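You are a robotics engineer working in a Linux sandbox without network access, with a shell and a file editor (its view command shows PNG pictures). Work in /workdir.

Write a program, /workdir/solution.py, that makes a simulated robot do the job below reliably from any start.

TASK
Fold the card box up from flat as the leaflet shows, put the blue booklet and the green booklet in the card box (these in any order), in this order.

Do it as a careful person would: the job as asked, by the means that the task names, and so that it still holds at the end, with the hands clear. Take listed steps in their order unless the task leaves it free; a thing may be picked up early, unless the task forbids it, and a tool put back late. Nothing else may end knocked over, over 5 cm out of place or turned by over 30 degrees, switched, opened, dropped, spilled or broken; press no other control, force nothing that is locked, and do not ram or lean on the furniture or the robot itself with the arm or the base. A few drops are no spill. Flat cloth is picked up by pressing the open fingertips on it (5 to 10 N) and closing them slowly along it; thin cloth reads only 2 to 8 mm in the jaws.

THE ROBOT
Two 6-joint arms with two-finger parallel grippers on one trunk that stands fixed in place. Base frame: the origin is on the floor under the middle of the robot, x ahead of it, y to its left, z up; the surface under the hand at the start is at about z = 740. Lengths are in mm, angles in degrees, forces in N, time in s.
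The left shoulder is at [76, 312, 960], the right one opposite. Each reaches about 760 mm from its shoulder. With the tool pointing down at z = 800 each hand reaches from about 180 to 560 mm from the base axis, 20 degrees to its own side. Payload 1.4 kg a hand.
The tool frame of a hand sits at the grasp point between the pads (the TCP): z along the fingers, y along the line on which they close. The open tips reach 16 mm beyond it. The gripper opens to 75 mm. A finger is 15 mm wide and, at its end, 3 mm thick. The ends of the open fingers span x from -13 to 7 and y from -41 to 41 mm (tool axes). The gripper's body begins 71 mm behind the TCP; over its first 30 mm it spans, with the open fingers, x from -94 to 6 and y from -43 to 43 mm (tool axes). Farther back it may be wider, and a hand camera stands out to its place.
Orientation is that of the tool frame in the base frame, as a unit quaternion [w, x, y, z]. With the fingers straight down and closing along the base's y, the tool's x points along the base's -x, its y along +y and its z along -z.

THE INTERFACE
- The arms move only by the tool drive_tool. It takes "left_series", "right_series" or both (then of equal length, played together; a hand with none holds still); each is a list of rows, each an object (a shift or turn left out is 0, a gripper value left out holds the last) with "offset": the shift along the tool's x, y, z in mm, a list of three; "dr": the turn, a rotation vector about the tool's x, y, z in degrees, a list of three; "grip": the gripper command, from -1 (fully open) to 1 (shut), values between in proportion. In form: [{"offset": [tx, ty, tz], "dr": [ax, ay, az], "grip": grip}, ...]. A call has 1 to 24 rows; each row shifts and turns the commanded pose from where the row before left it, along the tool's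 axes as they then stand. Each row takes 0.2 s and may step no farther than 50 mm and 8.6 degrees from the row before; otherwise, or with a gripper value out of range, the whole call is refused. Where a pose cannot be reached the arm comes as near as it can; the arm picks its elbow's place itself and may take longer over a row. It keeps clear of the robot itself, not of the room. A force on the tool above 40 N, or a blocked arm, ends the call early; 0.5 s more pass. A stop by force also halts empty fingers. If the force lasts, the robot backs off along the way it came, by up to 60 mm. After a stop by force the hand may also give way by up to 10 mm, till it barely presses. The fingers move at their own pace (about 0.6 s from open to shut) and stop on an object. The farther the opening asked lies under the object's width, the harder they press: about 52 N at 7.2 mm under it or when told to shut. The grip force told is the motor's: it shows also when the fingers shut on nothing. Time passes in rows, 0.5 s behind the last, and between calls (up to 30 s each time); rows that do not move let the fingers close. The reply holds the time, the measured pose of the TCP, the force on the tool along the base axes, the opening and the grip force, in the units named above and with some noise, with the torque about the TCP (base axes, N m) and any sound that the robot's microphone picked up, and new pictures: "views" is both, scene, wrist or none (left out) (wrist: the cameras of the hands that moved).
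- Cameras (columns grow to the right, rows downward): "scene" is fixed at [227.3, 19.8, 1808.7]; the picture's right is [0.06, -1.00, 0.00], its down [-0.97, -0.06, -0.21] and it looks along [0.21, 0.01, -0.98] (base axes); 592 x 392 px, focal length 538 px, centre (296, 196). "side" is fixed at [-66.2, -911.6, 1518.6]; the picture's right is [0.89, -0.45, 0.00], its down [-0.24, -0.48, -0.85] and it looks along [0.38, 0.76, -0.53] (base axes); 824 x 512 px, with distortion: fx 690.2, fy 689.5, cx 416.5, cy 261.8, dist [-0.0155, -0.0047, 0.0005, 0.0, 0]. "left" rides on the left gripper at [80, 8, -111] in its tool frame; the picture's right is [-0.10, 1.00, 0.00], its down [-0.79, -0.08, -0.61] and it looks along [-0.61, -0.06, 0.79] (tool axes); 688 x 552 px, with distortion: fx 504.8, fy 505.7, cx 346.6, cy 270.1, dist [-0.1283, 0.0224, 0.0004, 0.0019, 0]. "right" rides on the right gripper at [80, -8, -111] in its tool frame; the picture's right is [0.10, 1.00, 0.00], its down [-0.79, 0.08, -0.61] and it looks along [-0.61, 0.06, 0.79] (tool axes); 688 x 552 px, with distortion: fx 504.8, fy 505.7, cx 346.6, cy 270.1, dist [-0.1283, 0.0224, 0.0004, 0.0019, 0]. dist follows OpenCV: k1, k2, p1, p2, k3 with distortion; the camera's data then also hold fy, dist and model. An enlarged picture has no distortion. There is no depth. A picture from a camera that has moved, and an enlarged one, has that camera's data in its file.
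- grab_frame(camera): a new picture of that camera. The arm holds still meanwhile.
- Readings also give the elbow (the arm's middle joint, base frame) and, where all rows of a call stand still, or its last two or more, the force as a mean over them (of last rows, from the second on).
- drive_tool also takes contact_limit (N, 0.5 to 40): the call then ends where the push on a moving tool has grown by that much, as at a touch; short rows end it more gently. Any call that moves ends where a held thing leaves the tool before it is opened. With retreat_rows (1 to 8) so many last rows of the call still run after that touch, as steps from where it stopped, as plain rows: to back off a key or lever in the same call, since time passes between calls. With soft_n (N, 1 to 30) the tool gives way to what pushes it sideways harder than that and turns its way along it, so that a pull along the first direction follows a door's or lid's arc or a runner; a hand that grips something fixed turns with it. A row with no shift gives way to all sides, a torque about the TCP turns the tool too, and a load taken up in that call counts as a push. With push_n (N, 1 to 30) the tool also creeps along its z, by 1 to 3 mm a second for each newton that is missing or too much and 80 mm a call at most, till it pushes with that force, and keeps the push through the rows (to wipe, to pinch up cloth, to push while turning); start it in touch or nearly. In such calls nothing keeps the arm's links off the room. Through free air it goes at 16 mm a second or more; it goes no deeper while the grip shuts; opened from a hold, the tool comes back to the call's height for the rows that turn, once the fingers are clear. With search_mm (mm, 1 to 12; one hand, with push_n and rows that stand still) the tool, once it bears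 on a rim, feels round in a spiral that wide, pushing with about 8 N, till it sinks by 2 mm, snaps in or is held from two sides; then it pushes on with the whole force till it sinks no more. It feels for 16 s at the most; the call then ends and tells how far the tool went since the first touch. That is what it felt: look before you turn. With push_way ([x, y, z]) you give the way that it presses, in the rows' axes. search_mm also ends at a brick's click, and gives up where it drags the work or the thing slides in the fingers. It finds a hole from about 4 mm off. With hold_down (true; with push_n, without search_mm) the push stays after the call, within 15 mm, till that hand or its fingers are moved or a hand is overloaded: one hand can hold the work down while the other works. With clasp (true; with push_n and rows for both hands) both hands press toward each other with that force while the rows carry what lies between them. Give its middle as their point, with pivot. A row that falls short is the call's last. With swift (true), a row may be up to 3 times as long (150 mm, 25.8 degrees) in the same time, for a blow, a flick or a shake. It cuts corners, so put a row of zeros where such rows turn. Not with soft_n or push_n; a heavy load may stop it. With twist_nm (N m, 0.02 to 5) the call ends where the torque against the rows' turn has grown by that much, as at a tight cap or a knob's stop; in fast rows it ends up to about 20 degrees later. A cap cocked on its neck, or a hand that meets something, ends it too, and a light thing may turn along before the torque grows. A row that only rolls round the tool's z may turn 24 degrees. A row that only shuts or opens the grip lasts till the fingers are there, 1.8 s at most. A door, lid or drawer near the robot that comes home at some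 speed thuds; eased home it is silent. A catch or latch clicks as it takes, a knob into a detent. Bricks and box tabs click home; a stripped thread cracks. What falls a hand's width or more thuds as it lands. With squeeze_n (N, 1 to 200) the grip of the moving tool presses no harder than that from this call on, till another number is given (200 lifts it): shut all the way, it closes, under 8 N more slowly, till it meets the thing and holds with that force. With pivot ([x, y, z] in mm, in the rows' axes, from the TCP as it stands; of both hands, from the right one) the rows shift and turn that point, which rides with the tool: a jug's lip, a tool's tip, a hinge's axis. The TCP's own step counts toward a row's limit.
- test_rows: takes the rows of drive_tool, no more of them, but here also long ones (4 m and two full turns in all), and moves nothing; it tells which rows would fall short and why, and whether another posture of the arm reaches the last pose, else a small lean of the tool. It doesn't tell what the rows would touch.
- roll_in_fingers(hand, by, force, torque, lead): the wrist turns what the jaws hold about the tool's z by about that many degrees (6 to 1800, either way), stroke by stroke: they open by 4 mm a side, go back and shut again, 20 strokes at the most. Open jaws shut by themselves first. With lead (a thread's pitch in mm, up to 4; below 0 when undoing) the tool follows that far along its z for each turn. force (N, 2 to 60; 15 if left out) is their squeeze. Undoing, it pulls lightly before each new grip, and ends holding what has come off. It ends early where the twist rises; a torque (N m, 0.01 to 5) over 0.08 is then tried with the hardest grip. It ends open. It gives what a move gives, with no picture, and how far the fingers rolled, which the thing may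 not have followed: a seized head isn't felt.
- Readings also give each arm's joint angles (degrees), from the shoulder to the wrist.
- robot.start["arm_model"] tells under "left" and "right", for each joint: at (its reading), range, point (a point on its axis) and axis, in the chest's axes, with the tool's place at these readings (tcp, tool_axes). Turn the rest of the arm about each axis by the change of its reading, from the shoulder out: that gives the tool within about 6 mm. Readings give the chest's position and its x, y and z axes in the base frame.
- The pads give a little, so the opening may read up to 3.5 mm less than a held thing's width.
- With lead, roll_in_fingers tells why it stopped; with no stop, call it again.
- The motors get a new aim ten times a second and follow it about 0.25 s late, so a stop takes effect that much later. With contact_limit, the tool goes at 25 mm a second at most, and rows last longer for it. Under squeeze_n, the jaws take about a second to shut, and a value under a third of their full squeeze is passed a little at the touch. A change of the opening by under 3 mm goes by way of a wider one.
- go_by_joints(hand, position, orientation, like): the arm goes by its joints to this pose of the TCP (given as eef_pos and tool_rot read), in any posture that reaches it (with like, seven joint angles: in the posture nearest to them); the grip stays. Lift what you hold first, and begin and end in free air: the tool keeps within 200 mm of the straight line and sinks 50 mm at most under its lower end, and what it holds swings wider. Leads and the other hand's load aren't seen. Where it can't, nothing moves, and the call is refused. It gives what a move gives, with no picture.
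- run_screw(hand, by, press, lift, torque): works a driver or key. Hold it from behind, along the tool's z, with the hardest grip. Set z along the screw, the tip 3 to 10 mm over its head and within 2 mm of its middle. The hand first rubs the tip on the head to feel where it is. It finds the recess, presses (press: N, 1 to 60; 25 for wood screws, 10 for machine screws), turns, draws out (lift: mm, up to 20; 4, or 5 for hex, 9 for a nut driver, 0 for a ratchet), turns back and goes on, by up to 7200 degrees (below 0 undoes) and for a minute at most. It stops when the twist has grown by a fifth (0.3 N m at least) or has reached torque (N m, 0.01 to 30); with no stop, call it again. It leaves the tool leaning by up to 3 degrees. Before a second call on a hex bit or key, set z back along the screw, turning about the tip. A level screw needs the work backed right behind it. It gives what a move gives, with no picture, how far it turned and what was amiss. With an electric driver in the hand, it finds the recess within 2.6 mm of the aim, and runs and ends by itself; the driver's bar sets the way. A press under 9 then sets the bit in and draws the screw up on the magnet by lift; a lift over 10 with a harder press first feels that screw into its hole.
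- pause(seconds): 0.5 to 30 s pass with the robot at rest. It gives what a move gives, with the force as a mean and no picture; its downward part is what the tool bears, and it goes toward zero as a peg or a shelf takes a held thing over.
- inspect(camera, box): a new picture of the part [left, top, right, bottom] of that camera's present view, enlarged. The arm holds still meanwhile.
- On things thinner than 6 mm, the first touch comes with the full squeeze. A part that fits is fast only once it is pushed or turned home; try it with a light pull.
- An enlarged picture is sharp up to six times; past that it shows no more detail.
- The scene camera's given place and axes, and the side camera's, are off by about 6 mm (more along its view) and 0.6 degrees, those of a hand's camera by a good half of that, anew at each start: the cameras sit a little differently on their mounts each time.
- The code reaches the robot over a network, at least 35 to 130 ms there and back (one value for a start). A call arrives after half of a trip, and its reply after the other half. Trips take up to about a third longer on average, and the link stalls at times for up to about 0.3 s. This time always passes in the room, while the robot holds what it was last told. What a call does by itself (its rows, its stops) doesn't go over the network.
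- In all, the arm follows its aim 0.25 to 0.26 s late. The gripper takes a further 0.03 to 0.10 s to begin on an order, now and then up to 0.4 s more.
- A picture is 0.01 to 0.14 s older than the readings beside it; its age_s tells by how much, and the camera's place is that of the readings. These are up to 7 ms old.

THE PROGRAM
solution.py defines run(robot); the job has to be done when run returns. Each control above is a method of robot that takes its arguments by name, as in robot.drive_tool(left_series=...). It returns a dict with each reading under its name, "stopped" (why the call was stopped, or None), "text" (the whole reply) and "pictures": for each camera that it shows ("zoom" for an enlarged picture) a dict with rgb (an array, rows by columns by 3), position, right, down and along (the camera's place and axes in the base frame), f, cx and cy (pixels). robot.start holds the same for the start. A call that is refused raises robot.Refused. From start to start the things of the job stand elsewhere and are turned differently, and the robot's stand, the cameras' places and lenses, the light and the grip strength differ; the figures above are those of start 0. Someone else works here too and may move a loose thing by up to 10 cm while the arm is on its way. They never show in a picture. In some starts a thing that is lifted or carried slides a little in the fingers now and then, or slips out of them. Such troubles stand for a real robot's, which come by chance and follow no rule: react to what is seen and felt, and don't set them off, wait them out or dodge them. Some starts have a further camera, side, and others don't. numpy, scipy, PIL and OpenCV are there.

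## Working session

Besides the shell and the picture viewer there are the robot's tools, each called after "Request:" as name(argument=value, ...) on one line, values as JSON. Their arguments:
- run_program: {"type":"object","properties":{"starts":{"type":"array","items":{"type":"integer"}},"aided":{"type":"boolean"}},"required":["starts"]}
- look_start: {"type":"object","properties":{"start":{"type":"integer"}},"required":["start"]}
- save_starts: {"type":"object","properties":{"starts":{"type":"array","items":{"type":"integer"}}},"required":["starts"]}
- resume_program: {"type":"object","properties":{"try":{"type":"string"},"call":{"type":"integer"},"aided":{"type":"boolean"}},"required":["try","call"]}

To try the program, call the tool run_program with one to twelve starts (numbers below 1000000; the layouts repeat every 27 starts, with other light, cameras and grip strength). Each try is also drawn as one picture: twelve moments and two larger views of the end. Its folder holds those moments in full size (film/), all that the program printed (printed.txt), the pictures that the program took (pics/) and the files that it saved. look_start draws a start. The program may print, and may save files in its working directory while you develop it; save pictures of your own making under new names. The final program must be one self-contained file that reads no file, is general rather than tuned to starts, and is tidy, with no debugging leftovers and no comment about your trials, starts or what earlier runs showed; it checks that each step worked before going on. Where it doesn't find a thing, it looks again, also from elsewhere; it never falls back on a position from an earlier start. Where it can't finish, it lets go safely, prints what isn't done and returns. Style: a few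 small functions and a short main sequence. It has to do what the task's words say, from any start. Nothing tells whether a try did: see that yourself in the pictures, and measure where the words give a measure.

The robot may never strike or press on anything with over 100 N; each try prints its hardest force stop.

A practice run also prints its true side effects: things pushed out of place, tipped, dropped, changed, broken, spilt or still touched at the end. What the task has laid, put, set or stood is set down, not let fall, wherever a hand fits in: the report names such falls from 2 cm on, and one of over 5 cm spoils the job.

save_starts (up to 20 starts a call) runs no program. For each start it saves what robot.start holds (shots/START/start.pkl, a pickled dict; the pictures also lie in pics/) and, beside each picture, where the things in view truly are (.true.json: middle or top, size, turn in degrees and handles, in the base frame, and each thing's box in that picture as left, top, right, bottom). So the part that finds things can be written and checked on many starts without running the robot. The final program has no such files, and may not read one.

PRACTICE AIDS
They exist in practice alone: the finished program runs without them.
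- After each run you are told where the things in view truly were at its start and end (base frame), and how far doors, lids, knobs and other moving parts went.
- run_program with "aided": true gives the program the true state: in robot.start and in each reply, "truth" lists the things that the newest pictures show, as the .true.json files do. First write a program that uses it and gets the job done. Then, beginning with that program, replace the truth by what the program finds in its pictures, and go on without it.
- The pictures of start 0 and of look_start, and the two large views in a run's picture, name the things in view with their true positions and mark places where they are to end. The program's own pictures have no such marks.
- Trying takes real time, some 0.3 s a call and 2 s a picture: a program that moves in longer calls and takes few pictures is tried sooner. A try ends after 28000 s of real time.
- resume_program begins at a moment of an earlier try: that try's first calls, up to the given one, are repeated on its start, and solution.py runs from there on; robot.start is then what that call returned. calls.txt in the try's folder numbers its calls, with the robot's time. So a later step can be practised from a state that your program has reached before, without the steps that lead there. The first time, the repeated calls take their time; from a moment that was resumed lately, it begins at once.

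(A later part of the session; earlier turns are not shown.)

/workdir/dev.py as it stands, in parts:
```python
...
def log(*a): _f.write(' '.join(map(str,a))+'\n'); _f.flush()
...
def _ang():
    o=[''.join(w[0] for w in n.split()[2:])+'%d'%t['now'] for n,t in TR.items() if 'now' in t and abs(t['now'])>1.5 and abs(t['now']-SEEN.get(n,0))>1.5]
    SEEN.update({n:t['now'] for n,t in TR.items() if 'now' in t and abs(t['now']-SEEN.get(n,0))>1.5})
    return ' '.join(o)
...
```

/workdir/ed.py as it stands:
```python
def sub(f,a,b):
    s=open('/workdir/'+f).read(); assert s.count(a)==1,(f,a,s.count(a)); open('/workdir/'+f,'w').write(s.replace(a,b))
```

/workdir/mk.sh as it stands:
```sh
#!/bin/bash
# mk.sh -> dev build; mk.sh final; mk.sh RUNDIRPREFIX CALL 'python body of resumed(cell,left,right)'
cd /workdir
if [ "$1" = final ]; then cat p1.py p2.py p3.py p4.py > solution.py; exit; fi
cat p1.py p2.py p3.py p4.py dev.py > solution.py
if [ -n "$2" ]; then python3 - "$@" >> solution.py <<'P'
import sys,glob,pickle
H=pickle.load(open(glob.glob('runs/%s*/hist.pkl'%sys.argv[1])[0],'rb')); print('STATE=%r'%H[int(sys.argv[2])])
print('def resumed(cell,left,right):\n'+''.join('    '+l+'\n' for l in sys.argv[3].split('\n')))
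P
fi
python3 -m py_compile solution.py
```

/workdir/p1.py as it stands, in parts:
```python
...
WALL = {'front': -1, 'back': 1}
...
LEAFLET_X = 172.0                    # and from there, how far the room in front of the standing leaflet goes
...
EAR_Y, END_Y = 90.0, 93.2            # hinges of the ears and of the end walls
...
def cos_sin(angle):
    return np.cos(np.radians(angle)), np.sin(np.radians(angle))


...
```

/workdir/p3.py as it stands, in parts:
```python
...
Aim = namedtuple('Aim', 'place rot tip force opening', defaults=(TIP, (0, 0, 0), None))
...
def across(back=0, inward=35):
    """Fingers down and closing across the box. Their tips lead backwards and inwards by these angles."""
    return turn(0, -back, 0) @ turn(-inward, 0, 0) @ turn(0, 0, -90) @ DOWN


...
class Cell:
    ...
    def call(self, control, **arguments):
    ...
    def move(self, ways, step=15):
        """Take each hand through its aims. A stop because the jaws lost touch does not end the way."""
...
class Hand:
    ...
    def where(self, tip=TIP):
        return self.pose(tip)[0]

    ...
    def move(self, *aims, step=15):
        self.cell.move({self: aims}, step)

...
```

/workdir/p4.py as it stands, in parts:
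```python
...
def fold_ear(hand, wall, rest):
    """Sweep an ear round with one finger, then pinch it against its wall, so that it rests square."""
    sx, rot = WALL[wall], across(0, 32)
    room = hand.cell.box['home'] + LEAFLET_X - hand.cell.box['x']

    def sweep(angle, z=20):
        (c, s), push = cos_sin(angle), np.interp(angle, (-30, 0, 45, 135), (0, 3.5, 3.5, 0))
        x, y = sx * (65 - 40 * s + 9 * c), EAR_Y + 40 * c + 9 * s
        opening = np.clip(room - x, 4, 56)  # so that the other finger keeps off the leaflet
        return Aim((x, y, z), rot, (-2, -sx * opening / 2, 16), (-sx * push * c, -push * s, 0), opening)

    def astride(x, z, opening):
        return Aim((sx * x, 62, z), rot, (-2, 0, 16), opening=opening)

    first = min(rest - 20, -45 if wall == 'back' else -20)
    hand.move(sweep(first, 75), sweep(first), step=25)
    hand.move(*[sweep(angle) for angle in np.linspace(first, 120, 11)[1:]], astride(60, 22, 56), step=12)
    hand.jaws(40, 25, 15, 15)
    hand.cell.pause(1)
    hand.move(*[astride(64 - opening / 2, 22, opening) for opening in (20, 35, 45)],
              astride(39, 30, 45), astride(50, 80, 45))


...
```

```bash
cd /workdir && grep -h "fold_ear:1[0-9] . \[-[78]" runs/07[4]*/log.txt runs/06[678]*/log.txt runs/103*/log.txt | cut -c1-90 | head -40; ./mk.sh 103_start7 109 "fold_ear(left,'back',-9); look(left)"
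```

```text
104 fold_ear:13 l [-79 123 23] e [9 -1 3] op56.1  box[-0.1 -2.9 -0.1]
160 fold_ear:13 r [-78 124 24] e [10 -1 4] op55.9  box[-0.9 1.5 -0.6]
106 fold_ear:13 l [-76 124 24] e [12 -1 4] op56.3  box[1.4 0.2 0.1]
162 fold_ear:13 r [-79 124 24] e [8 0 4] op55.8  box[0.5 1.7 -0.6]
108 fold_ear:13 l [-83 122 23] e [6 -1 3] op56.1  box[1.2 -0.4 0.6]
164 fold_ear:13 r [-78 124 24] e [9 -1 4] op55.6  box[0 0.4 -0.9]
106 fold_ear:13 l [-83 123 22] e [6 0 2] op55.6  box[0.5 -4.2 0]
162 fold_ear:13 r [-81 121 23] e [8 -2 3] op56.2  box[-0.7 1.4 0.6]
117 fold_ear:13 l [-83 123 23] e [6 -1 3] op56.1  box[-0.5 -1.2 0.7]
173 fold_ear:13 r [-78 124 23] e [9 0 3] op56.4  box[0.3 0.7 -0.6]
106 fold_ear:13 l [-77 125 24] e [10 1 4] op56.4  box[-1.2 -4.3 0.1]
161 fold_ear:13 r [-79 124 24] e [8 0 4] op56.7  box[-1.8 1.8 0.4]
116 fold_ear:13 l [-77 126 24] e [10 1 4] op56.2  box[0.2 -1.9 0.5]
171 fold_ear:13 r [-77 125 24] e [10 0 4] op55.9  box[-1 3.9 -0.3]
115 fold_ear:13 l [-78 123 24] e [9 -1 4] op56.4  box[0.1 -3.6 0.9]
170 fold_ear:13 r [-78 123 25] e [9 -1 5] op56.0  box[-1.4 2 0.5]
105 fold_ear:13 l [-83 123 23] e [6 0 3] op56.3  box[-1.7 -6.1 -0.7]
160 fold_ear:13 r [-84 123 24] e [5 0 4] op55.6  box[-1 0.9 -0.3]
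109 fold_ear:13 l [-77 125 25] e [10 1 5] op56.4  box[0.2 -4.2 0]
165 fold_ear:13 r [-79 125 24] e [8 1 4] op55.7  box[0.4 1.2 -0.4]
106 fold_ear:13 l [-80 124 22] e [9 1 2] op56.5  box[-1.6 -3.4 0.3]
162 fold_ear:13 r [-78 124 25] e [9 0 5] op56.1  box[-1.3 3.4 1]
106 fold_ear:13 l [-82 123 23] e [7 0 3] op55.8  box[-0.3 -1.4 0.3]
162 fold_ear:13 r [-79 124 23] e [9 0 3] op56.5  box[-0.7 2 0.6]
107 fold_ear:13 l [-82 125 24] e [7 2 4] op56.3  box[-0.5 -1.9 -0.1]
163 fold_ear:13 r [-78 123 24] e [9 -1 4] op55.6  box[-1 2.2 0.2]
107 fold_ear:13 l [-77 124 24] e [10 0 4] op56.1  box[-0.9 -2.3 0.4]
165 fold_ear:13 r [-77 124 25] e [10 0 5] op55.9  box[-0.1 2.2 0.4]
108 fold_ear:13 l [-83 123 23] e [6 -1 3] op56.0  box[-1.9 -3.5 0]
164 fold_ear:13 r [-78 124 23] e [9 0 3] op55.9  box[-0.7 2.3 1.1]
110 fold_ear:13 l [-82 124 23] e [7 1 3] op55.8  box[-5.9 -4.3 0.7]
175 fold_ear:13 r [-78 123 23] e [9 -2 3] op56.4  box[-1.9 2.9 0.5]
103 fold_ear:13 l [-84 124 24] e [5 0 4] op56.1  box[0 -1.4 0.5]
159 fold_ear:13 r [-83 124 24] e [6 1 4] op56.2  box[-1.9 2 0.9]
105 fold_ear:13 l [-81 122 22] e [8 -1 2] op55.3  box[-3 -7.6 -1.3]
162 fold_ear:13 r [-78 123 25] e [9 -1 5] op56.0  box[-0.9 2.7 0.1]
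115 fold_ear:14 l [-78 124 24] e [9 0 4] op56.4  box[-5.1 -3.4 0.6]
182 fold_ear:14 r [-79 124 23] e [9 -1 3] op55.8  box[-1.1 2.7 0.3]
106 fold_ear:14 l [-77 125 24] e [10 0 4] op55.7  box[-4.6 -10.2 -0.6]
163 fold_ear:14 r [-77 123 23] e [10 -1 3] op55.8  box[-2.6 2 0.5]
```

Request:
resume_program(try="103_start7", call=109, aided=true)

```text
start 7: the program ran to its end; ended at 186 s after 9 calls; force stops 0; side effects: order box front is still touched; picture: runs/105_start7/film.png
truly, at the start (base frame, mm): card box middle [312.0, 24.0, 753.0], turned -91.0 degrees; blue booklet middle [364.0, 361.0, 763.0], turned -62.0 degrees; card box inside top [316.0, 24.0, 755.0], turned -91.0 degrees; green booklet middle [286.0, -313.0, 763.0], turned 176.0 degrees; card box right inner wall middle [311.0, -148.0, 753.0], turned to 0.0 degrees (shut 90.0, open 0.0); card box right wall top middle [311.0, -121.0, 753.0], turned to 0.0 degrees (shut 90.0, open 0.0); card box right outer wall middle [311.0, -94.0, 753.0], turned to 0.0 degrees (shut 90.0, open 0.0); card box right front ear middle [227.0, -92.0, 753.0], turned to 0.0 degrees (shut 90.0, open 0.0); card box right back ear middle [395.0, -94.0, 753.0], turned to 0.0 degrees (shut 90.0, open 0.0); blue work board middle [302.0, 24.0, 746.0], turned -91.0 degrees; card box front wall middle [227.0, 25.0, 753.0], turned to 0.0 degrees (shut 90.0, open 0.0); card box back wall middle [398.0, 23.0, 753.0], turned to 0.0 degrees (shut 90.0, open 0.0); leaflet middle [579.0, -60.0, 873.0], turned -93.0 degrees; card box left outer wall middle [313.0, 141.0, 753.0], turned to 0.0 degrees (shut 90.0, open 0.0); card box left front ear middle [229.0, 141.0, 753.0], turned to 0.0 degrees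 (shut 90.0, open 0.0); card box left back ear middle [398.0, 140.0, 753.0], turned to 0.0 degrees (shut 90.0, open 0.0)
truly, at the end (base frame, mm): card box middle [360.0, 24.0, 753.0], turned -90.0 degrees; blue booklet middle [364.0, 362.0, 763.0], turned -62.0 degrees; card box inside top [364.0, 24.0, 755.0], turned -90.0 degrees; green booklet middle [286.0, -313.0, 763.0], turned 176.0 degrees; card box front wall middle [298.0, 23.0, 778.0], turned to 88.9 degrees (shut 90.0, open 0.0); blue work board middle [302.0, 24.0, 746.0], turned -91.0 degrees; card box right front ear middle [299.0, -94.0, 776.0], turned to 0.0 degrees (shut 90.0, open 0.0); card box right outer wall middle [360.0, -94.0, 754.0], turned to 0.6 degrees (shut 90.0, open 0.0); card box back wall middle [423.0, 24.0, 778.0], turned to 86.8 degrees (shut 90.0, open 0.0); card box right wall top middle [361.0, -121.0, 754.0], turned to -0.0 degrees (shut 90.0, open 0.0); card box left back ear middle [419.0, 141.0, 776.0], turned to 5.7 degrees (shut 90.0, open 0.0); card box left inner wall middle [359.0, 195.0, 754.0], turned to 0.1 degrees (shut 90.0, open 0.0); card box left front ear middle [297.0, 140.0, 776.0], turned to 0.0 degrees (shut 90.0, open 0.0); card box left wall top middle [359.0, 168.0, 754.0], turned to 0.5 degrees (shut 90.0, open 0.0); card box right back ear middle [428.0, -93.0, 776.0], turned to -9.4 degrees (shut 90.0, open 0.0); card box left outer wall middle [359.0, 141.0, 754.0], turned to 0.0 degrees (shut 90.0, open 0.0)
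truly, parts that move: card box right inner wall turns from 90 (shut) to 0 (open) degrees: 0 at the start, 0 to 0 on the way, 0 at the end; card box right wall top turns from 90 (shut) to 0 (open) degrees: 0 at the start, 0 to 0 on the way, -0 at the end; card box right outer wall turns from 90 (shut) to 0 (open) degrees: 0 at the start, 0 to 1.1 on the way, 0.6 at the end; card box right front ear turns from 90 (shut) to 0 (open) degrees: 0 at the start, 0 to 0 on the way, 0 at the end; card box right back ear turns from 90 (shut) to 0 (open) degrees: 0 at the start, -24.7 to 0.5 on the way, -9.4 at the end; card box front wall turns from 90 (shut) to 0 (open) degrees: 0 at the start, 0 to 94.6 on the way, 88.9 at the end; card box back wall turns from 90 (shut) to 0 (open) degrees: 0 at the start, 0 to 147.3 on the way, 86.8 at the end; card box left outer wall turns from 90 (shut) to 0 (open) degrees: 0 at the start, -0.1 to 1.1 on the way, 0 at the end
```

```bash
cd /workdir && cat runs/105_start7/log.txt; cat runs/104_start7/log.txt; grep -h -A1 "fold_ear:13 . \[\(9[0-9]\|10[0-9]\|[6-8][0-9]\) " runs/07[4]*/log.txt runs/06[678]*/log.txt runs/09[78]*/log.txt | grep "fold_ear:14" | cut -c1-110 | head -50
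```

```text
110 fold_ear:15 l [101 110 22] e [1 -2 2] op20.0 fw86 bw86 lbe-9 rbe-9 box[-0.2 -1.3 0.6]
111 fold_ear:16 l [89 95 25] e [29 33 3] op55.5 fw88 bw96 lbe20 box[-2.1 -8.3 -1.4]
112 fold_ear:17 l op15.2 bw100 lbe7 box[-2.1 -8.3 -1.4]
114 fold_ear:19 l [49 65 76] e [-1 3 -4] op45.5 bw86 lbe5 box[-4.1 -7.4 -0.4]
115 look:6 l [1 165 130] e [1 0 0] op45.5  box[-4.1 -7.4 -0.4]
116 look:7 l op75.2  box[-4.1 -6.4 -0.4]
118 FIT n [130]  [364.3 25.8 0.6] box[-0.2 1 0.3]
END 118 rfe0 row0 rwt0 lfe0 liw0 lwt0 lbe5 low0 rbe-9 [4 338 10] [-74 -337 10]
[0, 0, 1, 1, 2, 2, 3, 4, 5, 6, 7, 8, 9]
111 resumed:9 l [89 121 17] e [-3 0 -3] op6.9 lbe-9 fw86 bw86 rbe-9 box[-0.2 -1.3 0.6]

113 resumed:9 l [68 127 16] e [-14 0 -4] op15.8 lbe3 box[-0.2 -1.3 0.6]

115 resumed:9 l [50 128 16] e [-20 -2 -4] op26.8 lbe20 bw95 box[-0.2 -1.3 0.6]

117 resumed:9 l [46 127 17] e [-13 -3 -3] op38.4 lbe22 box[-0.2 -0.3 0.6]

119 resumed:9 l [44 127 19] e [-4 0 -1] op50.2  box[-1.2 -0.3 1.6]

121 resumed:9 l [45 125 19] e [7 5 -1] op56.3 bw97 box[-1.2 -0.3 1.6]

123 resumed:9 l [46 125 19] e [15 14 -1] op56.1  box[-1.2 -0.3 0.6]

125 resumed:9 l [49 122 20] e [23 21 0] op56.1 bw95 box[-2.1 -4.3 0.6]

127 resumed:9 l [49 118 20] e [25 29 0] op56.1 lbe28 fw88 box[-2.1 -5.3 -0.4]

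129 resumed:9 l [38 91 21] e [12 13 1] op56.3 lbe86 bw92 box[-2.1 -6.3 -0.4]
lbe90
END 130 rfe0 low0 lwt1 row0 liw0 rwt0 lfe0 rbe-9 [2 337 10] [-76 -337 10]
100 fold_ear:14 l [60 67 22] e [0 5 0] op56.2 lbe131 box[-0.1 -2.9 -0.1]
156 fold_ear:14 r [59 67 21] e [-1 5 -1] op55.9 rbe130 box[-0.9 1.5 -0.6]
102 fold_ear:14 l [60 67 22] e [0 5 0] op56.0 lbe132 box[1.4 0.2 0.1]
158 fold_ear:14 r [59 67 21] e [-1 5 -1] op55.8 rbe131 box[-0.5 2.7 -0.6]
104 fold_ear:14 l [59 66 22] e [-1 4 0] op55.7 lbe134 bw91 box[1.2 -0.4 0.6]
160 fold_ear:14 r [58 67 21] e [-2 5 -1] op55.5 rbe129 box[0 1.4 0.1]
102 fold_ear:14 l [62 70 21] e [2 8 -1] op55.7 lbe131 bw90 box[0.5 -4.2 0]
158 fold_ear:14 r [58 67 21] e [-2 5 -1] op56.2 rbe126 box[0.3 1.4 0.6]
113 fold_ear:14 l [59 66 22] e [-1 4 0] op55.8 lbe131 bw90 box[-0.5 -1.2 0.7]
169 fold_ear:14 r [59 66 22] e [-1 4 0] op55.8 rbe130 box[0.3 0.7 -0.6]
102 fold_ear:14 l [59 66 22] e [-1 4 0] op56.0 lbe131 box[-2.2 -4.3 0.1]
157 fold_ear:14 r [57 66 21] e [-3 4 -1] op56.2 rbe127 box[-1.8 2.8 0.4]
112 fold_ear:14 l [60 67 22] e [0 5 0] op56.2 bw90 lbe128 box[0.2 -1.9 0.5]
167 fold_ear:14 r [58 66 21] e [-2 4 -1] op55.8 rbe127 box[-1 3.9 -0.3]
111 fold_ear:14 l [59 66 22] e [-1 4 0] op55.8 lbe128 box[0.1 -3.6 0.9]
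101 fold_ear:14 l [64 72 21] e [4 10 -1] op55.9 bw89 lbe123 box[-2.7 -6.1 -0.7]
156 fold_ear:14 r [58 66 22] e [-2 4 0] op55.6 rbe131 box[-1 0.9 -0.3]
105 fold_ear:14 l [58 66 22] e [-2 4 0] op56.1 bw87 lbe124 box[0.2 -4.2 0]
161 fold_ear:14 r [57 66 21] e [-3 4 -1] op55.6 rbe127 box[0.4 2.2 -0.4]
102 fold_ear:14 l [60 66 23] e [0 4 1] op55.9 lbe130 box[-1.6 -3.4 0.3]
158 fold_ear:14 r [59 67 23] e [-1 5 1] op55.6 rbe129 box[-1.3 3.4 1]
102 fold_ear:14 l [60 66 22] e [0 4 0] op55.5 lbe132 box[-0.3 -1.4 0.3]
158 fold_ear:14 r [59 66 22] e [-1 4 0] op56.5 rbe129 box[-1.7 2 0.6]
103 fold_ear:14 l [60 67 22] e [0 5 0] op55.9 lbe129 box[-0.5 -1.9 -0.1]
159 fold_ear:14 r [59 67 22] e [-1 5 0] op56.0 rbe129 box[-1 2.2 0.2]
103 fold_ear:14 l [60 66 22] e [0 4 0] op56.3 lbe131 box[-0.9 -1.3 0.4]
161 fold_ear:14 r [59 66 22] e [-1 4 0] op55.6 rbe128 box[-0.1 2.2 0.4]
104 fold_ear:14 l [61 70 21] e [1 8 -1] op55.9 lbe131 box[-1.9 -3.5 0]
160 fold_ear:14 r [58 66 22] e [-2 4 0] op55.5 rbe127 box[-1.7 2.3 1.1]
106 fold_ear:14 l [88 91 27] e [28 29 5] op55.6 fw89 bw96 lbe19 box[-2.9 -5.3 -1.3]
120 fold_ear:14 l [60 65 22] e [0 3 0] op56.3 lbe131 box[-0.2 -0.1 -0.2]
171 fold_ear:14 r [59 67 22] e [-1 5 0] op56.6 rbe130 box[-1.9 1.9 0.5]
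99 fold_ear:14 l [60 66 24] e [0 4 2] op56.0 lbe130 box[0 -1.4 0.5]
155 fold_ear:14 r [60 68 21] e [0 6 -1] op56.3 rbe129 box[-1.9 1 0.9]
101 fold_ear:14 l [64 71 21] e [4 9 -1] op55.7 fw89 lbe123 bw86 box[-3 -7.6 -1.3]
158 fold_ear:14 r [58 66 21] e [-2 4 -1] op56.0 rbe127 box[-0.9 2.7 0.1]
```

```bash
cd /workdir && grep "fold_ear:14 l \[\(88\|6[1-9]\) " runs/0[679]*/log.txt | cut -c1-130; grep -B8 -A3 "fold_ear:14 l \[88" runs/06*/log.txt runs/07*/log.txt| cut -c1-150; grep -h "fold_ear" runs/066_start7/log.txt
```

```text
runs/061_start13/log.txt:85 fold_ear:14 l [64 72 22] e [4 10 0] op56.0 lbe125 bw91 box[-0.7 -4 -0.9]
runs/062_start1/log.txt:93 fold_ear:14 l [63 74 22] e [3 12 0] op55.7 rbe-19 bw91 lbe122 box[-1.2 -5 -0.5]
runs/062_start6/log.txt:84 fold_ear:14 l [61 66 22] e [1 4 0] op56.1 lbe133 box[-1.5 -2.8 0.6]
runs/064_start6/log.txt:87 fold_ear:14 l [61 68 21] e [1 6 -1] op56.0 lbe131 box[-1.7 -2.6 -0.4]
runs/066_start8/log.txt:101 fold_ear:14 l [64 72 21] e [4 10 -1] op55.9 bw89 lbe123 box[-2.7 -6.1 -0.7]
runs/068_start11/log.txt:104 fold_ear:14 l [61 70 21] e [1 8 -1] op55.9 lbe131 box[-1.9 -3.5 0]
runs/068_start12/log.txt:106 fold_ear:14 l [88 91 27] e [28 29 5] op55.6 fw89 bw96 lbe19 box[-2.9 -5.3 -1.3]
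runs/068_start9/log.txt:101 fold_ear:14 l [64 71 21] e [4 9 -1] op55.7 fw89 lbe123 bw86 box[-3 -7.6 -1.3]
runs/074_start131/log.txt:102 fold_ear:14 l [62 70 21] e [2 8 -1] op55.7 lbe131 bw90 box[0.5 -4.2 0]
runs/068_start12/log.txt-99 FIT n [150, 164, 116] front 66.4/65.5 back 85.2/84.2 [390.4 51.9 1.5] box[0.2 -1.3 0.2]
runs/068_start12/log.txt-100 steady:5 r [-62 30 25] e [0 -1 0] op2.2 fw87 rbe-2 box[0.2 -0.3 0.2]
runs/068_start12/log.txt-101 look:6 l [0 165 129] e [0 0 -1] op74.5  box[0.2 -0.3 0.2]
runs/068_start12/log.txt-102 look:7 l op74.5  box[0.2 -0.3 0.2]
runs/068_start12/log.txt-104 FIT n [105]  [389.4 51 2] box[1.2 0.7 -0.3]
runs/068_start12/log.txt-104 HINGE left back ear -6 / -2.1
runs/068_start12/log.txt-104 HINGE left front ear -3 / 0.0
runs/068_start12/log.txt-105 fold_ear:13 l [102 111 22] e [2 -1 2] op55.7  box[1.2 0.7 -0.3]
runs/068_start12/log.txt:106 fold_ear:14 l [88 91 27] e [28 29 5] op55.6 fw89 bw96 lbe19 box[-2.9 -5.3 -1.3]
runs/068_start12/log.txt-107 fold_ear:15 l op14.9 lbe8 box[-3.9 -5.3 -0.3]
runs/068_start12/log.txt-109 fold_ear:17 l [52 66 75] e [2 4 -5] op44.9 bw84 box[-5.9 -4.3 0.7]
runs/068_start12/log.txt-110 fold_ear:13 l [-82 124 23] e [7 1 3] op55.8  box[-5.9 -4.3 0.7]
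110 fold_ear:13 l [106 111 31] e [7 -1 11] op55.8  box[1.1 -3.6 0.9]
111 fold_ear:14 l [59 66 22] e [-1 4 0] op55.8 lbe128 box[0.1 -3.6 0.9]
112 fold_ear:15 l op15.3 lbe154 box[0.1 -3.6 0.9]
114 fold_ear:17 l [48 63 77] e [-2 1 -3] op45.4 lbe91 box[0.1 -3.6 0.9]
115 fold_ear:13 l [-78 123 24] e [9 -1 4] op56.4  box[0.1 -3.6 0.9]
116 fold_ear:14 l [-59 64 22] e [1 2 0] op56.4 lfe129 box[1.1 -3.6 0.9]
117 fold_ear:15 l op15.3 lfe164 box[2.1 -4.6 -0.1]
119 fold_ear:17 l [-50 63 78] e [0 1 -2] op44.9 lfe91 box[2.1 -4.6 -0.1]
165 fold_ear:13 r [117 102 49] e [17 -10 29] op55.7  box[-2.4 2 0.5]
166 fold_ear:14 r [59 66 21] e [-1 4 -1] op56.0 rbe129 box[-2.4 2 0.5]
167 fold_ear:15 r op14.9 rbe157 box[-1.4 2 0.5]
169 fold_ear:17 r [48 63 76] e [-2 1 -4] op45.1 rbe87 box[-1.4 2 0.5]
170 fold_ear:13 r [-78 123 25] e [9 -1 5] op56.0  box[-1.4 2 0.5]
171 fold_ear:14 r [-59 65 22] e [1 3 0] op56.0 rfe131 box[-1.4 2 0.5]
172 fold_ear:15 r op15.0 rfe157 box[-1.4 2 0.5]
174 fold_ear:17 r [-50 62 78] e [0 0 -2] op45.2 rfe87 box[-1.4 2 0.5]
```

```bash
cd /workdir && cat > ear2.sh <<'E'
#!/bin/bash
# ear2.sh RUN CALL LEAN Z STEPWISE
./mk.sh $1 $2 "sx=1; hand=left
room = hand.cell.box['home'] + LEAFLET_X - hand.cell.box['x']
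def sweep(angle,z=$4):
    (c, s), push = cos_sin(angle), np.interp(angle, (-30, 0, 45, 135), (0, 3.5, 3.5, 0))
    x, y = 65 - 40 * s + 9 * c, EAR_Y + 40 * c + 9 * s
    opening = np.clip(room - x, 4, 56)
    return Aim((sx * x, y, z), across(-np.interp(angle,(-25,5,50,100),(0,$3,$3,0)),32), (-2, -sx * opening / 2, 16), (-sx * push * c, -push * s, 0), opening)
left.move(sweep(-45,75),sweep(-45),step=25)
A=[sweep(a) for a in np.linspace(-45,120,11)[1:]]+[Aim((60,62,22),across(0,32),(-2,0,16),opening=56)]
if $5:
    for a in A: left.move(a,step=12); cell.call('grab_frame',camera='left'); log(_ang(), 'other',left.where((7,a.opening/2,16)).round())
else: left.move(*A,step=12); cell.call('grab_frame',camera='left'); log(_ang())"
E
chmod +x ear2.sh; ./ear2.sh 103_start7 109 12 24 1
```

```text
(no output)
```

Request:
resume_program(try="103_start7", call=109, aided=true)

```text
start 7: the program ran to its end; ended at 185 s after 23 calls; force stops 0; side effects: order box front is still touched; order box left back ear is still touched; picture: runs/106_start7/film.png
truly, at the start (base frame, mm): card box middle [312.0, 24.0, 753.0], turned -91.0 degrees; blue booklet middle [364.0, 361.0, 763.0], turned -62.0 degrees; card box inside top [316.0, 24.0, 755.0], turned -91.0 degrees; green booklet middle [286.0, -313.0, 763.0], turned 176.0 degrees; card box right inner wall middle [311.0, -148.0, 753.0], turned to 0.0 degrees (shut 90.0, open 0.0); card box right wall top middle [311.0, -121.0, 753.0], turned to 0.0 degrees (shut 90.0, open 0.0); card box right outer wall middle [311.0, -94.0, 753.0], turned to 0.0 degrees (shut 90.0, open 0.0); card box right front ear middle [227.0, -92.0, 753.0], turned to 0.0 degrees (shut 90.0, open 0.0); card box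 right back ear middle [395.0, -94.0, 753.0], turned to 0.0 degrees (shut 90.0, open 0.0); blue work board middle [302.0, 24.0, 746.0], turned -91.0 degrees; card box front wall middle [227.0, 25.0, 753.0], turned to 0.0 degrees (shut 90.0, open 0.0); card box back wall middle [398.0, 23.0, 753.0], turned to 0.0 degrees (shut 90.0, open 0.0); leaflet middle [579.0, -60.0, 873.0], turned -93.0 degrees; card box left outer wall middle [313.0, 141.0, 753.0], turned to 0.0 degrees (shut 90.0, open 0.0); card box left front ear middle [229.0, 141.0, 753.0], turned to 0.0 degrees (shut 90.0, open 0.0); card box left back ear middle [398.0, 140.0, 753.0], turned to 0.0 degrees (shut 90.0, open 0.0)
truly, at the end (base frame, mm): card box middle [364.0, 29.0, 753.0], turned -89.0 degrees; blue booklet middle [364.0, 361.0, 763.0], turned -62.0 degrees; card box inside top [368.0, 29.0, 755.0], turned -89.0 degrees; green booklet middle [286.0, -313.0, 763.0], turned 176.0 degrees; card box left back ear middle [405.0, 102.0, 777.0], turned to 131.2 degrees (shut 90.0, open 0.0); card box front wall middle [301.0, 28.0, 778.0], turned to 86.6 degrees (shut 90.0, open 0.0); blue work board middle [302.0, 24.0, 746.0], turned -91.0 degrees; card box left outer wall middle [362.0, 147.0, 753.0], turned to 0.0 degrees (shut 90.0, open 0.0); card box back wall middle [427.0, 30.0, 778.0], turned to 87.3 degrees (shut 90.0, open 0.0); card box right front ear middle [303.0, -89.0, 776.0], turned to 0.0 degrees (shut 90.0, open 0.0); card box left wall top middle [362.0, 174.0, 754.0], turned to 0.2 degrees (shut 90.0, open 0.0); card box right outer wall middle [366.0, -88.0, 754.0], turned to 0.1 degrees (shut 90.0, open 0.0); card box left inner wall middle [361.0, 201.0, 754.0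], turned to 0.1 degrees (shut 90.0, open 0.0); card box left front ear middle [300.0, 145.0, 776.0], turned to 0.0 degrees (shut 90.0, open 0.0); card box right wall top middle [367.0, -116.0, 754.0], turned to -0.0 degrees (shut 90.0, open 0.0); card box right back ear middle [433.0, -86.0, 776.0], turned to -9.4 degrees (shut 90.0, open 0.0)
truly, parts that move: card box right inner wall turns from 90 (shut) to 0 (open) degrees: 0 at the start, 0 to 0 on the way, 0 at the end; card box right wall top turns from 90 (shut) to 0 (open) degrees: 0 at the start, 0 to 0 on the way, -0 at the end; card box right outer wall turns from 90 (shut) to 0 (open) degrees: 0 at the start, 0 to 0.1 on the way, 0.1 at the end; card box right front ear turns from 90 (shut) to 0 (open) degrees: 0 at the start, 0 to 0 on the way, 0 at the end; card box right back ear turns from 90 (shut) to 0 (open) degrees: 0 at the start, -9.4 to 0 on the way, -9.4 at the end; card box front wall turns from 90 (shut) to 0 (open) degrees: 0 at the start, 0 to 86.6 on the way, 86.6 at the end; card box back wall turns from 90 (shut) to 0 (open) degrees: 0 at the start, 0 to 94.3 on the way, 87.3 at the end; card box left outer wall turns from 90 (shut) to 0 (open) degrees: 0 at the start, 0 to 0.2 on the way, 0 at the end
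```

```bash
cd /workdir && cat runs/106_start7/log.txt
```

```text
110 resumed:8 l [100 111 26] e [1 -1 2] op20.1 fw86 bw86 lbe-9 rbe-9 box[-0.2 -1.3 0.6]
111 resumed:11 l [89 121 20] e [-3 1 -4] op28.4  box[-0.2 -1.3 0.6]
 other [117 129 15]
113 resumed:11 l [68 128 24] e [-14 1 0] op38.1 lbe2 box[-0.2 -1.3 0.6]
 other [105 136 14]
115 resumed:11 l [52 129 26] e [-19 -1 2] op48.8 bw90 lbe19 box[-0.2 -1.3 0.6]
 other [98 137 8]
117 resumed:11 l [43 127 25] e [-17 -3 1] op55.7 bw94 lbe28 box[-0.2 -1.3 0.6]
 other [95 135 5]
119 resumed:11 l [40 125 26] e [-8 -2 2] op55.7 lbe32 box[-0.2 -1.3 0.6]
 other [93 133 7]
121 resumed:11 l [28 115 24] e [-10 -6 0] op56.0 bw92 lbe57 box[-0.2 -1.3 0.6]
 other [81 122 7]
123 resumed:11 l [26 105 25] e [-4 -7 1] op56.0 lbe72 box[-0.2 -1.3 0.6]
 other [81 112 12]
125 resumed:11 l [26 97 25] e [1 -4 1] op56.0 lbe85 box[-0.2 -1.3 0.6]
 other [82 104 17]
127 resumed:11 l [27 87 25] e [3 -2 1] op56.0 lbe100 box[-0.2 -1.3 0.6]
 other [83 95 21]
129 resumed:11 l [28 79 26] e [2 1 2] op56.0 bw89 lbe113 box[-0.2 -1.3 0.6]
 other [84 87 22]
131 resumed:11 l [58 66 22] e [-2 4 0] op56.0 bw87 lbe130 box[-0.2 -1.3 0.6]
 other [86 74 17]
END 132 rfe0 row0 rwt0 lfe0 liw0 lwt0 lbe131 low0 rbe-9 [0 332 10] [-78 -342 10]
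```

```bash
cd /workdir && ./ear2.sh 103_start7 109 10 20 1
```

```text
(no output)
```

Request:
resume_program(try="103_start7", call=109, aided=true)

```text
start 7: the program ran to its end; ended at 185 s after 23 calls; force stops 0; side effects: order box front is still touched; order box left back ear is still touched; picture: runs/107_start7/film.png
truly, at the start (base frame, mm): card box middle [312.0, 24.0, 753.0], turned -91.0 degrees; blue booklet middle [364.0, 361.0, 763.0], turned -62.0 degrees; card box inside top [316.0, 24.0, 755.0], turned -91.0 degrees; green booklet middle [286.0, -313.0, 763.0], turned 176.0 degrees; card box right inner wall middle [311.0, -148.0, 753.0], turned to 0.0 degrees (shut 90.0, open 0.0); card box right wall top middle [311.0, -121.0, 753.0], turned to 0.0 degrees (shut 90.0, open 0.0); card box right outer wall middle [311.0, -94.0, 753.0], turned to 0.0 degrees (shut 90.0, open 0.0); card box right front ear middle [227.0, -92.0, 753.0], turned to 0.0 degrees (shut 90.0, open 0.0); card box right back ear middle [395.0, -94.0, 753.0], turned to 0.0 degrees (shut 90.0, open 0.0); blue work board middle [302.0, 24.0, 746.0], turned -91.0 degrees; card box front wall middle [227.0, 25.0, 753.0], turned to 0.0 degrees (shut 90.0, open 0.0); card box back wall middle [398.0, 23.0, 753.0], turned to 0.0 degrees (shut 90.0, open 0.0); leaflet middle [579.0, -60.0, 873.0], turned -93.0 degrees; card box left outer wall middle [313.0, 141.0, 753.0], turned to 0.0 degrees (shut 90.0, open 0.0); card box left front ear middle [229.0, 141.0, 753.0], turned to 0.0 degrees (shut 90.0, open 0.0); card box left back ear middle [398.0, 140.0, 753.0], turned to 0.0 degrees (shut 90.0, open 0.0)
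truly, at the end (base frame, mm): card box middle [364.0, 29.0, 753.0], turned -89.0 degrees; blue booklet middle [364.0, 361.0, 763.0], turned -62.0 degrees; card box inside top [368.0, 29.0, 755.0], turned -89.0 degrees; green booklet middle [286.0, -313.0, 763.0], turned 176.0 degrees; card box left back ear middle [406.0, 102.0, 777.0], turned to 131.8 degrees (shut 90.0, open 0.0); card box front wall middle [301.0, 28.0, 778.0], turned to 86.5 degrees (shut 90.0, open 0.0); blue work board middle [302.0, 24.0, 746.0], turned -91.0 degrees; card box left outer wall middle [362.0, 147.0, 754.0], turned to 0.2 degrees (shut 90.0, open 0.0); card box back wall middle [427.0, 30.0, 778.0], turned to 86.8 degrees (shut 90.0, open 0.0); card box right front ear middle [303.0, -89.0, 776.0], turned to 0.0 degrees (shut 90.0, open 0.0); card box left wall top middle [362.0, 174.0, 754.0], turned to -0.1 degrees (shut 90.0, open 0.0); card box right outer wall middle [366.0, -88.0, 754.0], turned to 0.1 degrees (shut 90.0, open 0.0); card box left inner wall middle [361.0, 201.0, 754.0], turned to 0.1 degrees (shut 90.0, open 0.0); card box left front ear middle [300.0, 145.0, 776.0], turned to 0.0 degrees (shut 90.0, open 0.0); card box right wall top middle [367.0, -116.0, 754.0], turned to -0.0 degrees (shut 90.0, open 0.0); card box right back ear middle [433.0, -86.0, 776.0], turned to -9.4 degrees (shut 90.0, open 0.0)
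truly, parts that move: card box right inner wall turns from 90 (shut) to 0 (open) degrees: 0 at the start, 0 to 0 on the way, 0 at the end; card box right wall top turns from 90 (shut) to 0 (open) degrees: 0 at the start, 0 to 0 on the way, -0 at the end; card box right outer wall turns from 90 (shut) to 0 (open) degrees: 0 at the start, 0 to 0.1 on the way, 0.1 at the end; card box right front ear turns from 90 (shut) to 0 (open) degrees: 0 at the start, 0 to 0 on the way, 0 at the end; card box right back ear turns from 90 (shut) to 0 (open) degrees: 0 at the start, -9.4 to 0 on the way, -9.4 at the end; card box front wall turns from 90 (shut) to 0 (open) degrees: 0 at the start, 0 to 86.5 on the way, 86.5 at the end; card box back wall turns from 90 (shut) to 0 (open) degrees: 0 at the start, 0 to 91.8 on the way, 86.8 at the end; card box left outer wall turns from 90 (shut) to 0 (open) degrees: 0 at the start, 0 to 0.2 on the way, 0.2 at the end
```

```bash
cd /workdir && cat runs/107_start7/log.txt
```

```text
110 resumed:8 l [101 111 21] e [1 -1 1] op20.1 fw86 bw86 lbe-9 rbe-9 box[-0.2 -1.3 0.6]
111 resumed:11 l [90 121 17] e [-2 1 -3] op28.4  box[-0.2 -1.3 0.6]
 other [117 129 11]
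113 resumed:11 l [67 128 19] e [-15 1 -1] op38.1 lbe2 box[-0.2 -1.3 0.6]
 other [104 136 10]
115 resumed:11 l [52 128 21] e [-19 -2 1] op48.8 bw89 lbe19 box[-0.2 -1.3 0.6]
 other [99 136 5]
117 resumed:11 l [40 126 19] e [-19 -5 -1] op55.7 bw91 lbe34 box[-0.2 -1.3 0.6]
 other [93 134 1]
119 resumed:11 l [32 122 20] e [-16 -5 0] op55.7 lbe46 box[-0.2 -1.3 0.6]
 other [85 130 2]
121 resumed:11 l [26 114 21] e [-12 -7 1] op56.0 lbe61 box[-0.2 -1.3 0.6]
 other [80 121 5]
123 resumed:11 l [26 105 21] e [-4 -7 1] op56.0 lbe73 box[-0.2 -1.3 0.6]
 other [81 112 9]
125 resumed:11 l [25 95 21] e [-1 -6 1] op56.0 lbe88 box[-0.2 -1.3 0.6]
 other [81 103 13]
127 resumed:11 l [27 87 21] e [3 -3 1] op56.0 lbe102 box[-0.2 -1.3 0.6]
 other [83 94 17]
129 resumed:11 l [28 79 21] e [2 1 1] op56.0 lbe114 box[-0.2 -1.3 0.6]
 other [84 87 17]
131 resumed:11 l [59 66 21] e [-1 4 -1] op56.0 bw86 lbe131 box[-0.2 -1.3 0.6]
 other [87 74 16]
END 132 rfe0 row0 rwt0 lfe0 liw0 lwt0 lbe131 low0 rbe-9 [0 332 10] [-78 -342 10]
```

```bash
cd /workdir && python3 - <<'E'
from ed import sub
sub('p4.py', """    sx, rot = WALL[wall], across(0, 32)
    room = hand.cell.box['home'] + LEAFLET_X - hand.cell.box['x']
""", """    sx, room = WALL[wall], hand.cell.box['home'] + LEAFLET_X - hand.cell.box['x']
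    lead = 10 if wall == 'back' else 0  # the tip goes first: a push high up would tip the free wall and jam the ear
""")
sub('p4.py', """        return Aim((x, y, z), rot, (-2, -sx * opening / 2, 16),""", """        rot = across(-np.interp(angle, (-25, 5, 50, 100), (0, lead, lead, 0)), 32)
        return Aim((x, y, z), rot, (-2, -sx * opening / 2, 16),""")
sub('p4.py', """        return Aim((sx * x, 62, z), rot, (-2, 0, 16), opening=opening)""", """        return Aim((sx * x, 62, z), across(0, 32), (-2, 0, 16), opening=opening)""")
E
sed -n '/^def fold_ear(/,/^def fold_ears/p' p4.py; ./mk.sh
```

```text
def fold_ear(hand, wall, rest):
    """Sweep an ear round with one finger, then pinch it against its wall, so that it rests square."""
    sx, room = WALL[wall], hand.cell.box['home'] + LEAFLET_X - hand.cell.box['x']
    lead = 10 if wall == 'back' else 0  # the tip goes first: a push high up would tip the free wall and jam the ear

    def sweep(angle, z=20):
        (c, s), push = cos_sin(angle), np.interp(angle, (-30, 0, 45, 135), (0, 3.5, 3.5, 0))
        x, y = sx * (65 - 40 * s + 9 * c), EAR_Y + 40 * c + 9 * s
        opening = np.clip(room - x, 4, 56)  # so that the other finger keeps off the leaflet
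        rot = across(-np.interp(angle, (-25, 5, 50, 100), (0, lead, lead, 0)), 32)
        return Aim((x, y, z), rot, (-2, -sx * opening / 2, 16), (-sx * push * c, -push * s, 0), opening)

    def astride(x, z, opening):
        return Aim((sx * x, 62, z), across(0, 32), (-2, 0, 16), opening=opening)

    first = min(rest - 20, -45 if wall == 'back' else -20)
    hand.move(sweep(first, 75), sweep(first), step=25)
    hand.move(*[sweep(angle) for angle in np.linspace(first, 120, 11)[1:]], astride(60, 22, 56), step=12)
    hand.jaws(40, 25, 15, 15)
    hand.cell.pause(1)
    hand.move(*[astride(64 - opening / 2, 22, opening) for opening in (20, 35, 45)],
              astride(39, 30, 45), astride(50, 80, 45))


def fold_ears(hand):
```

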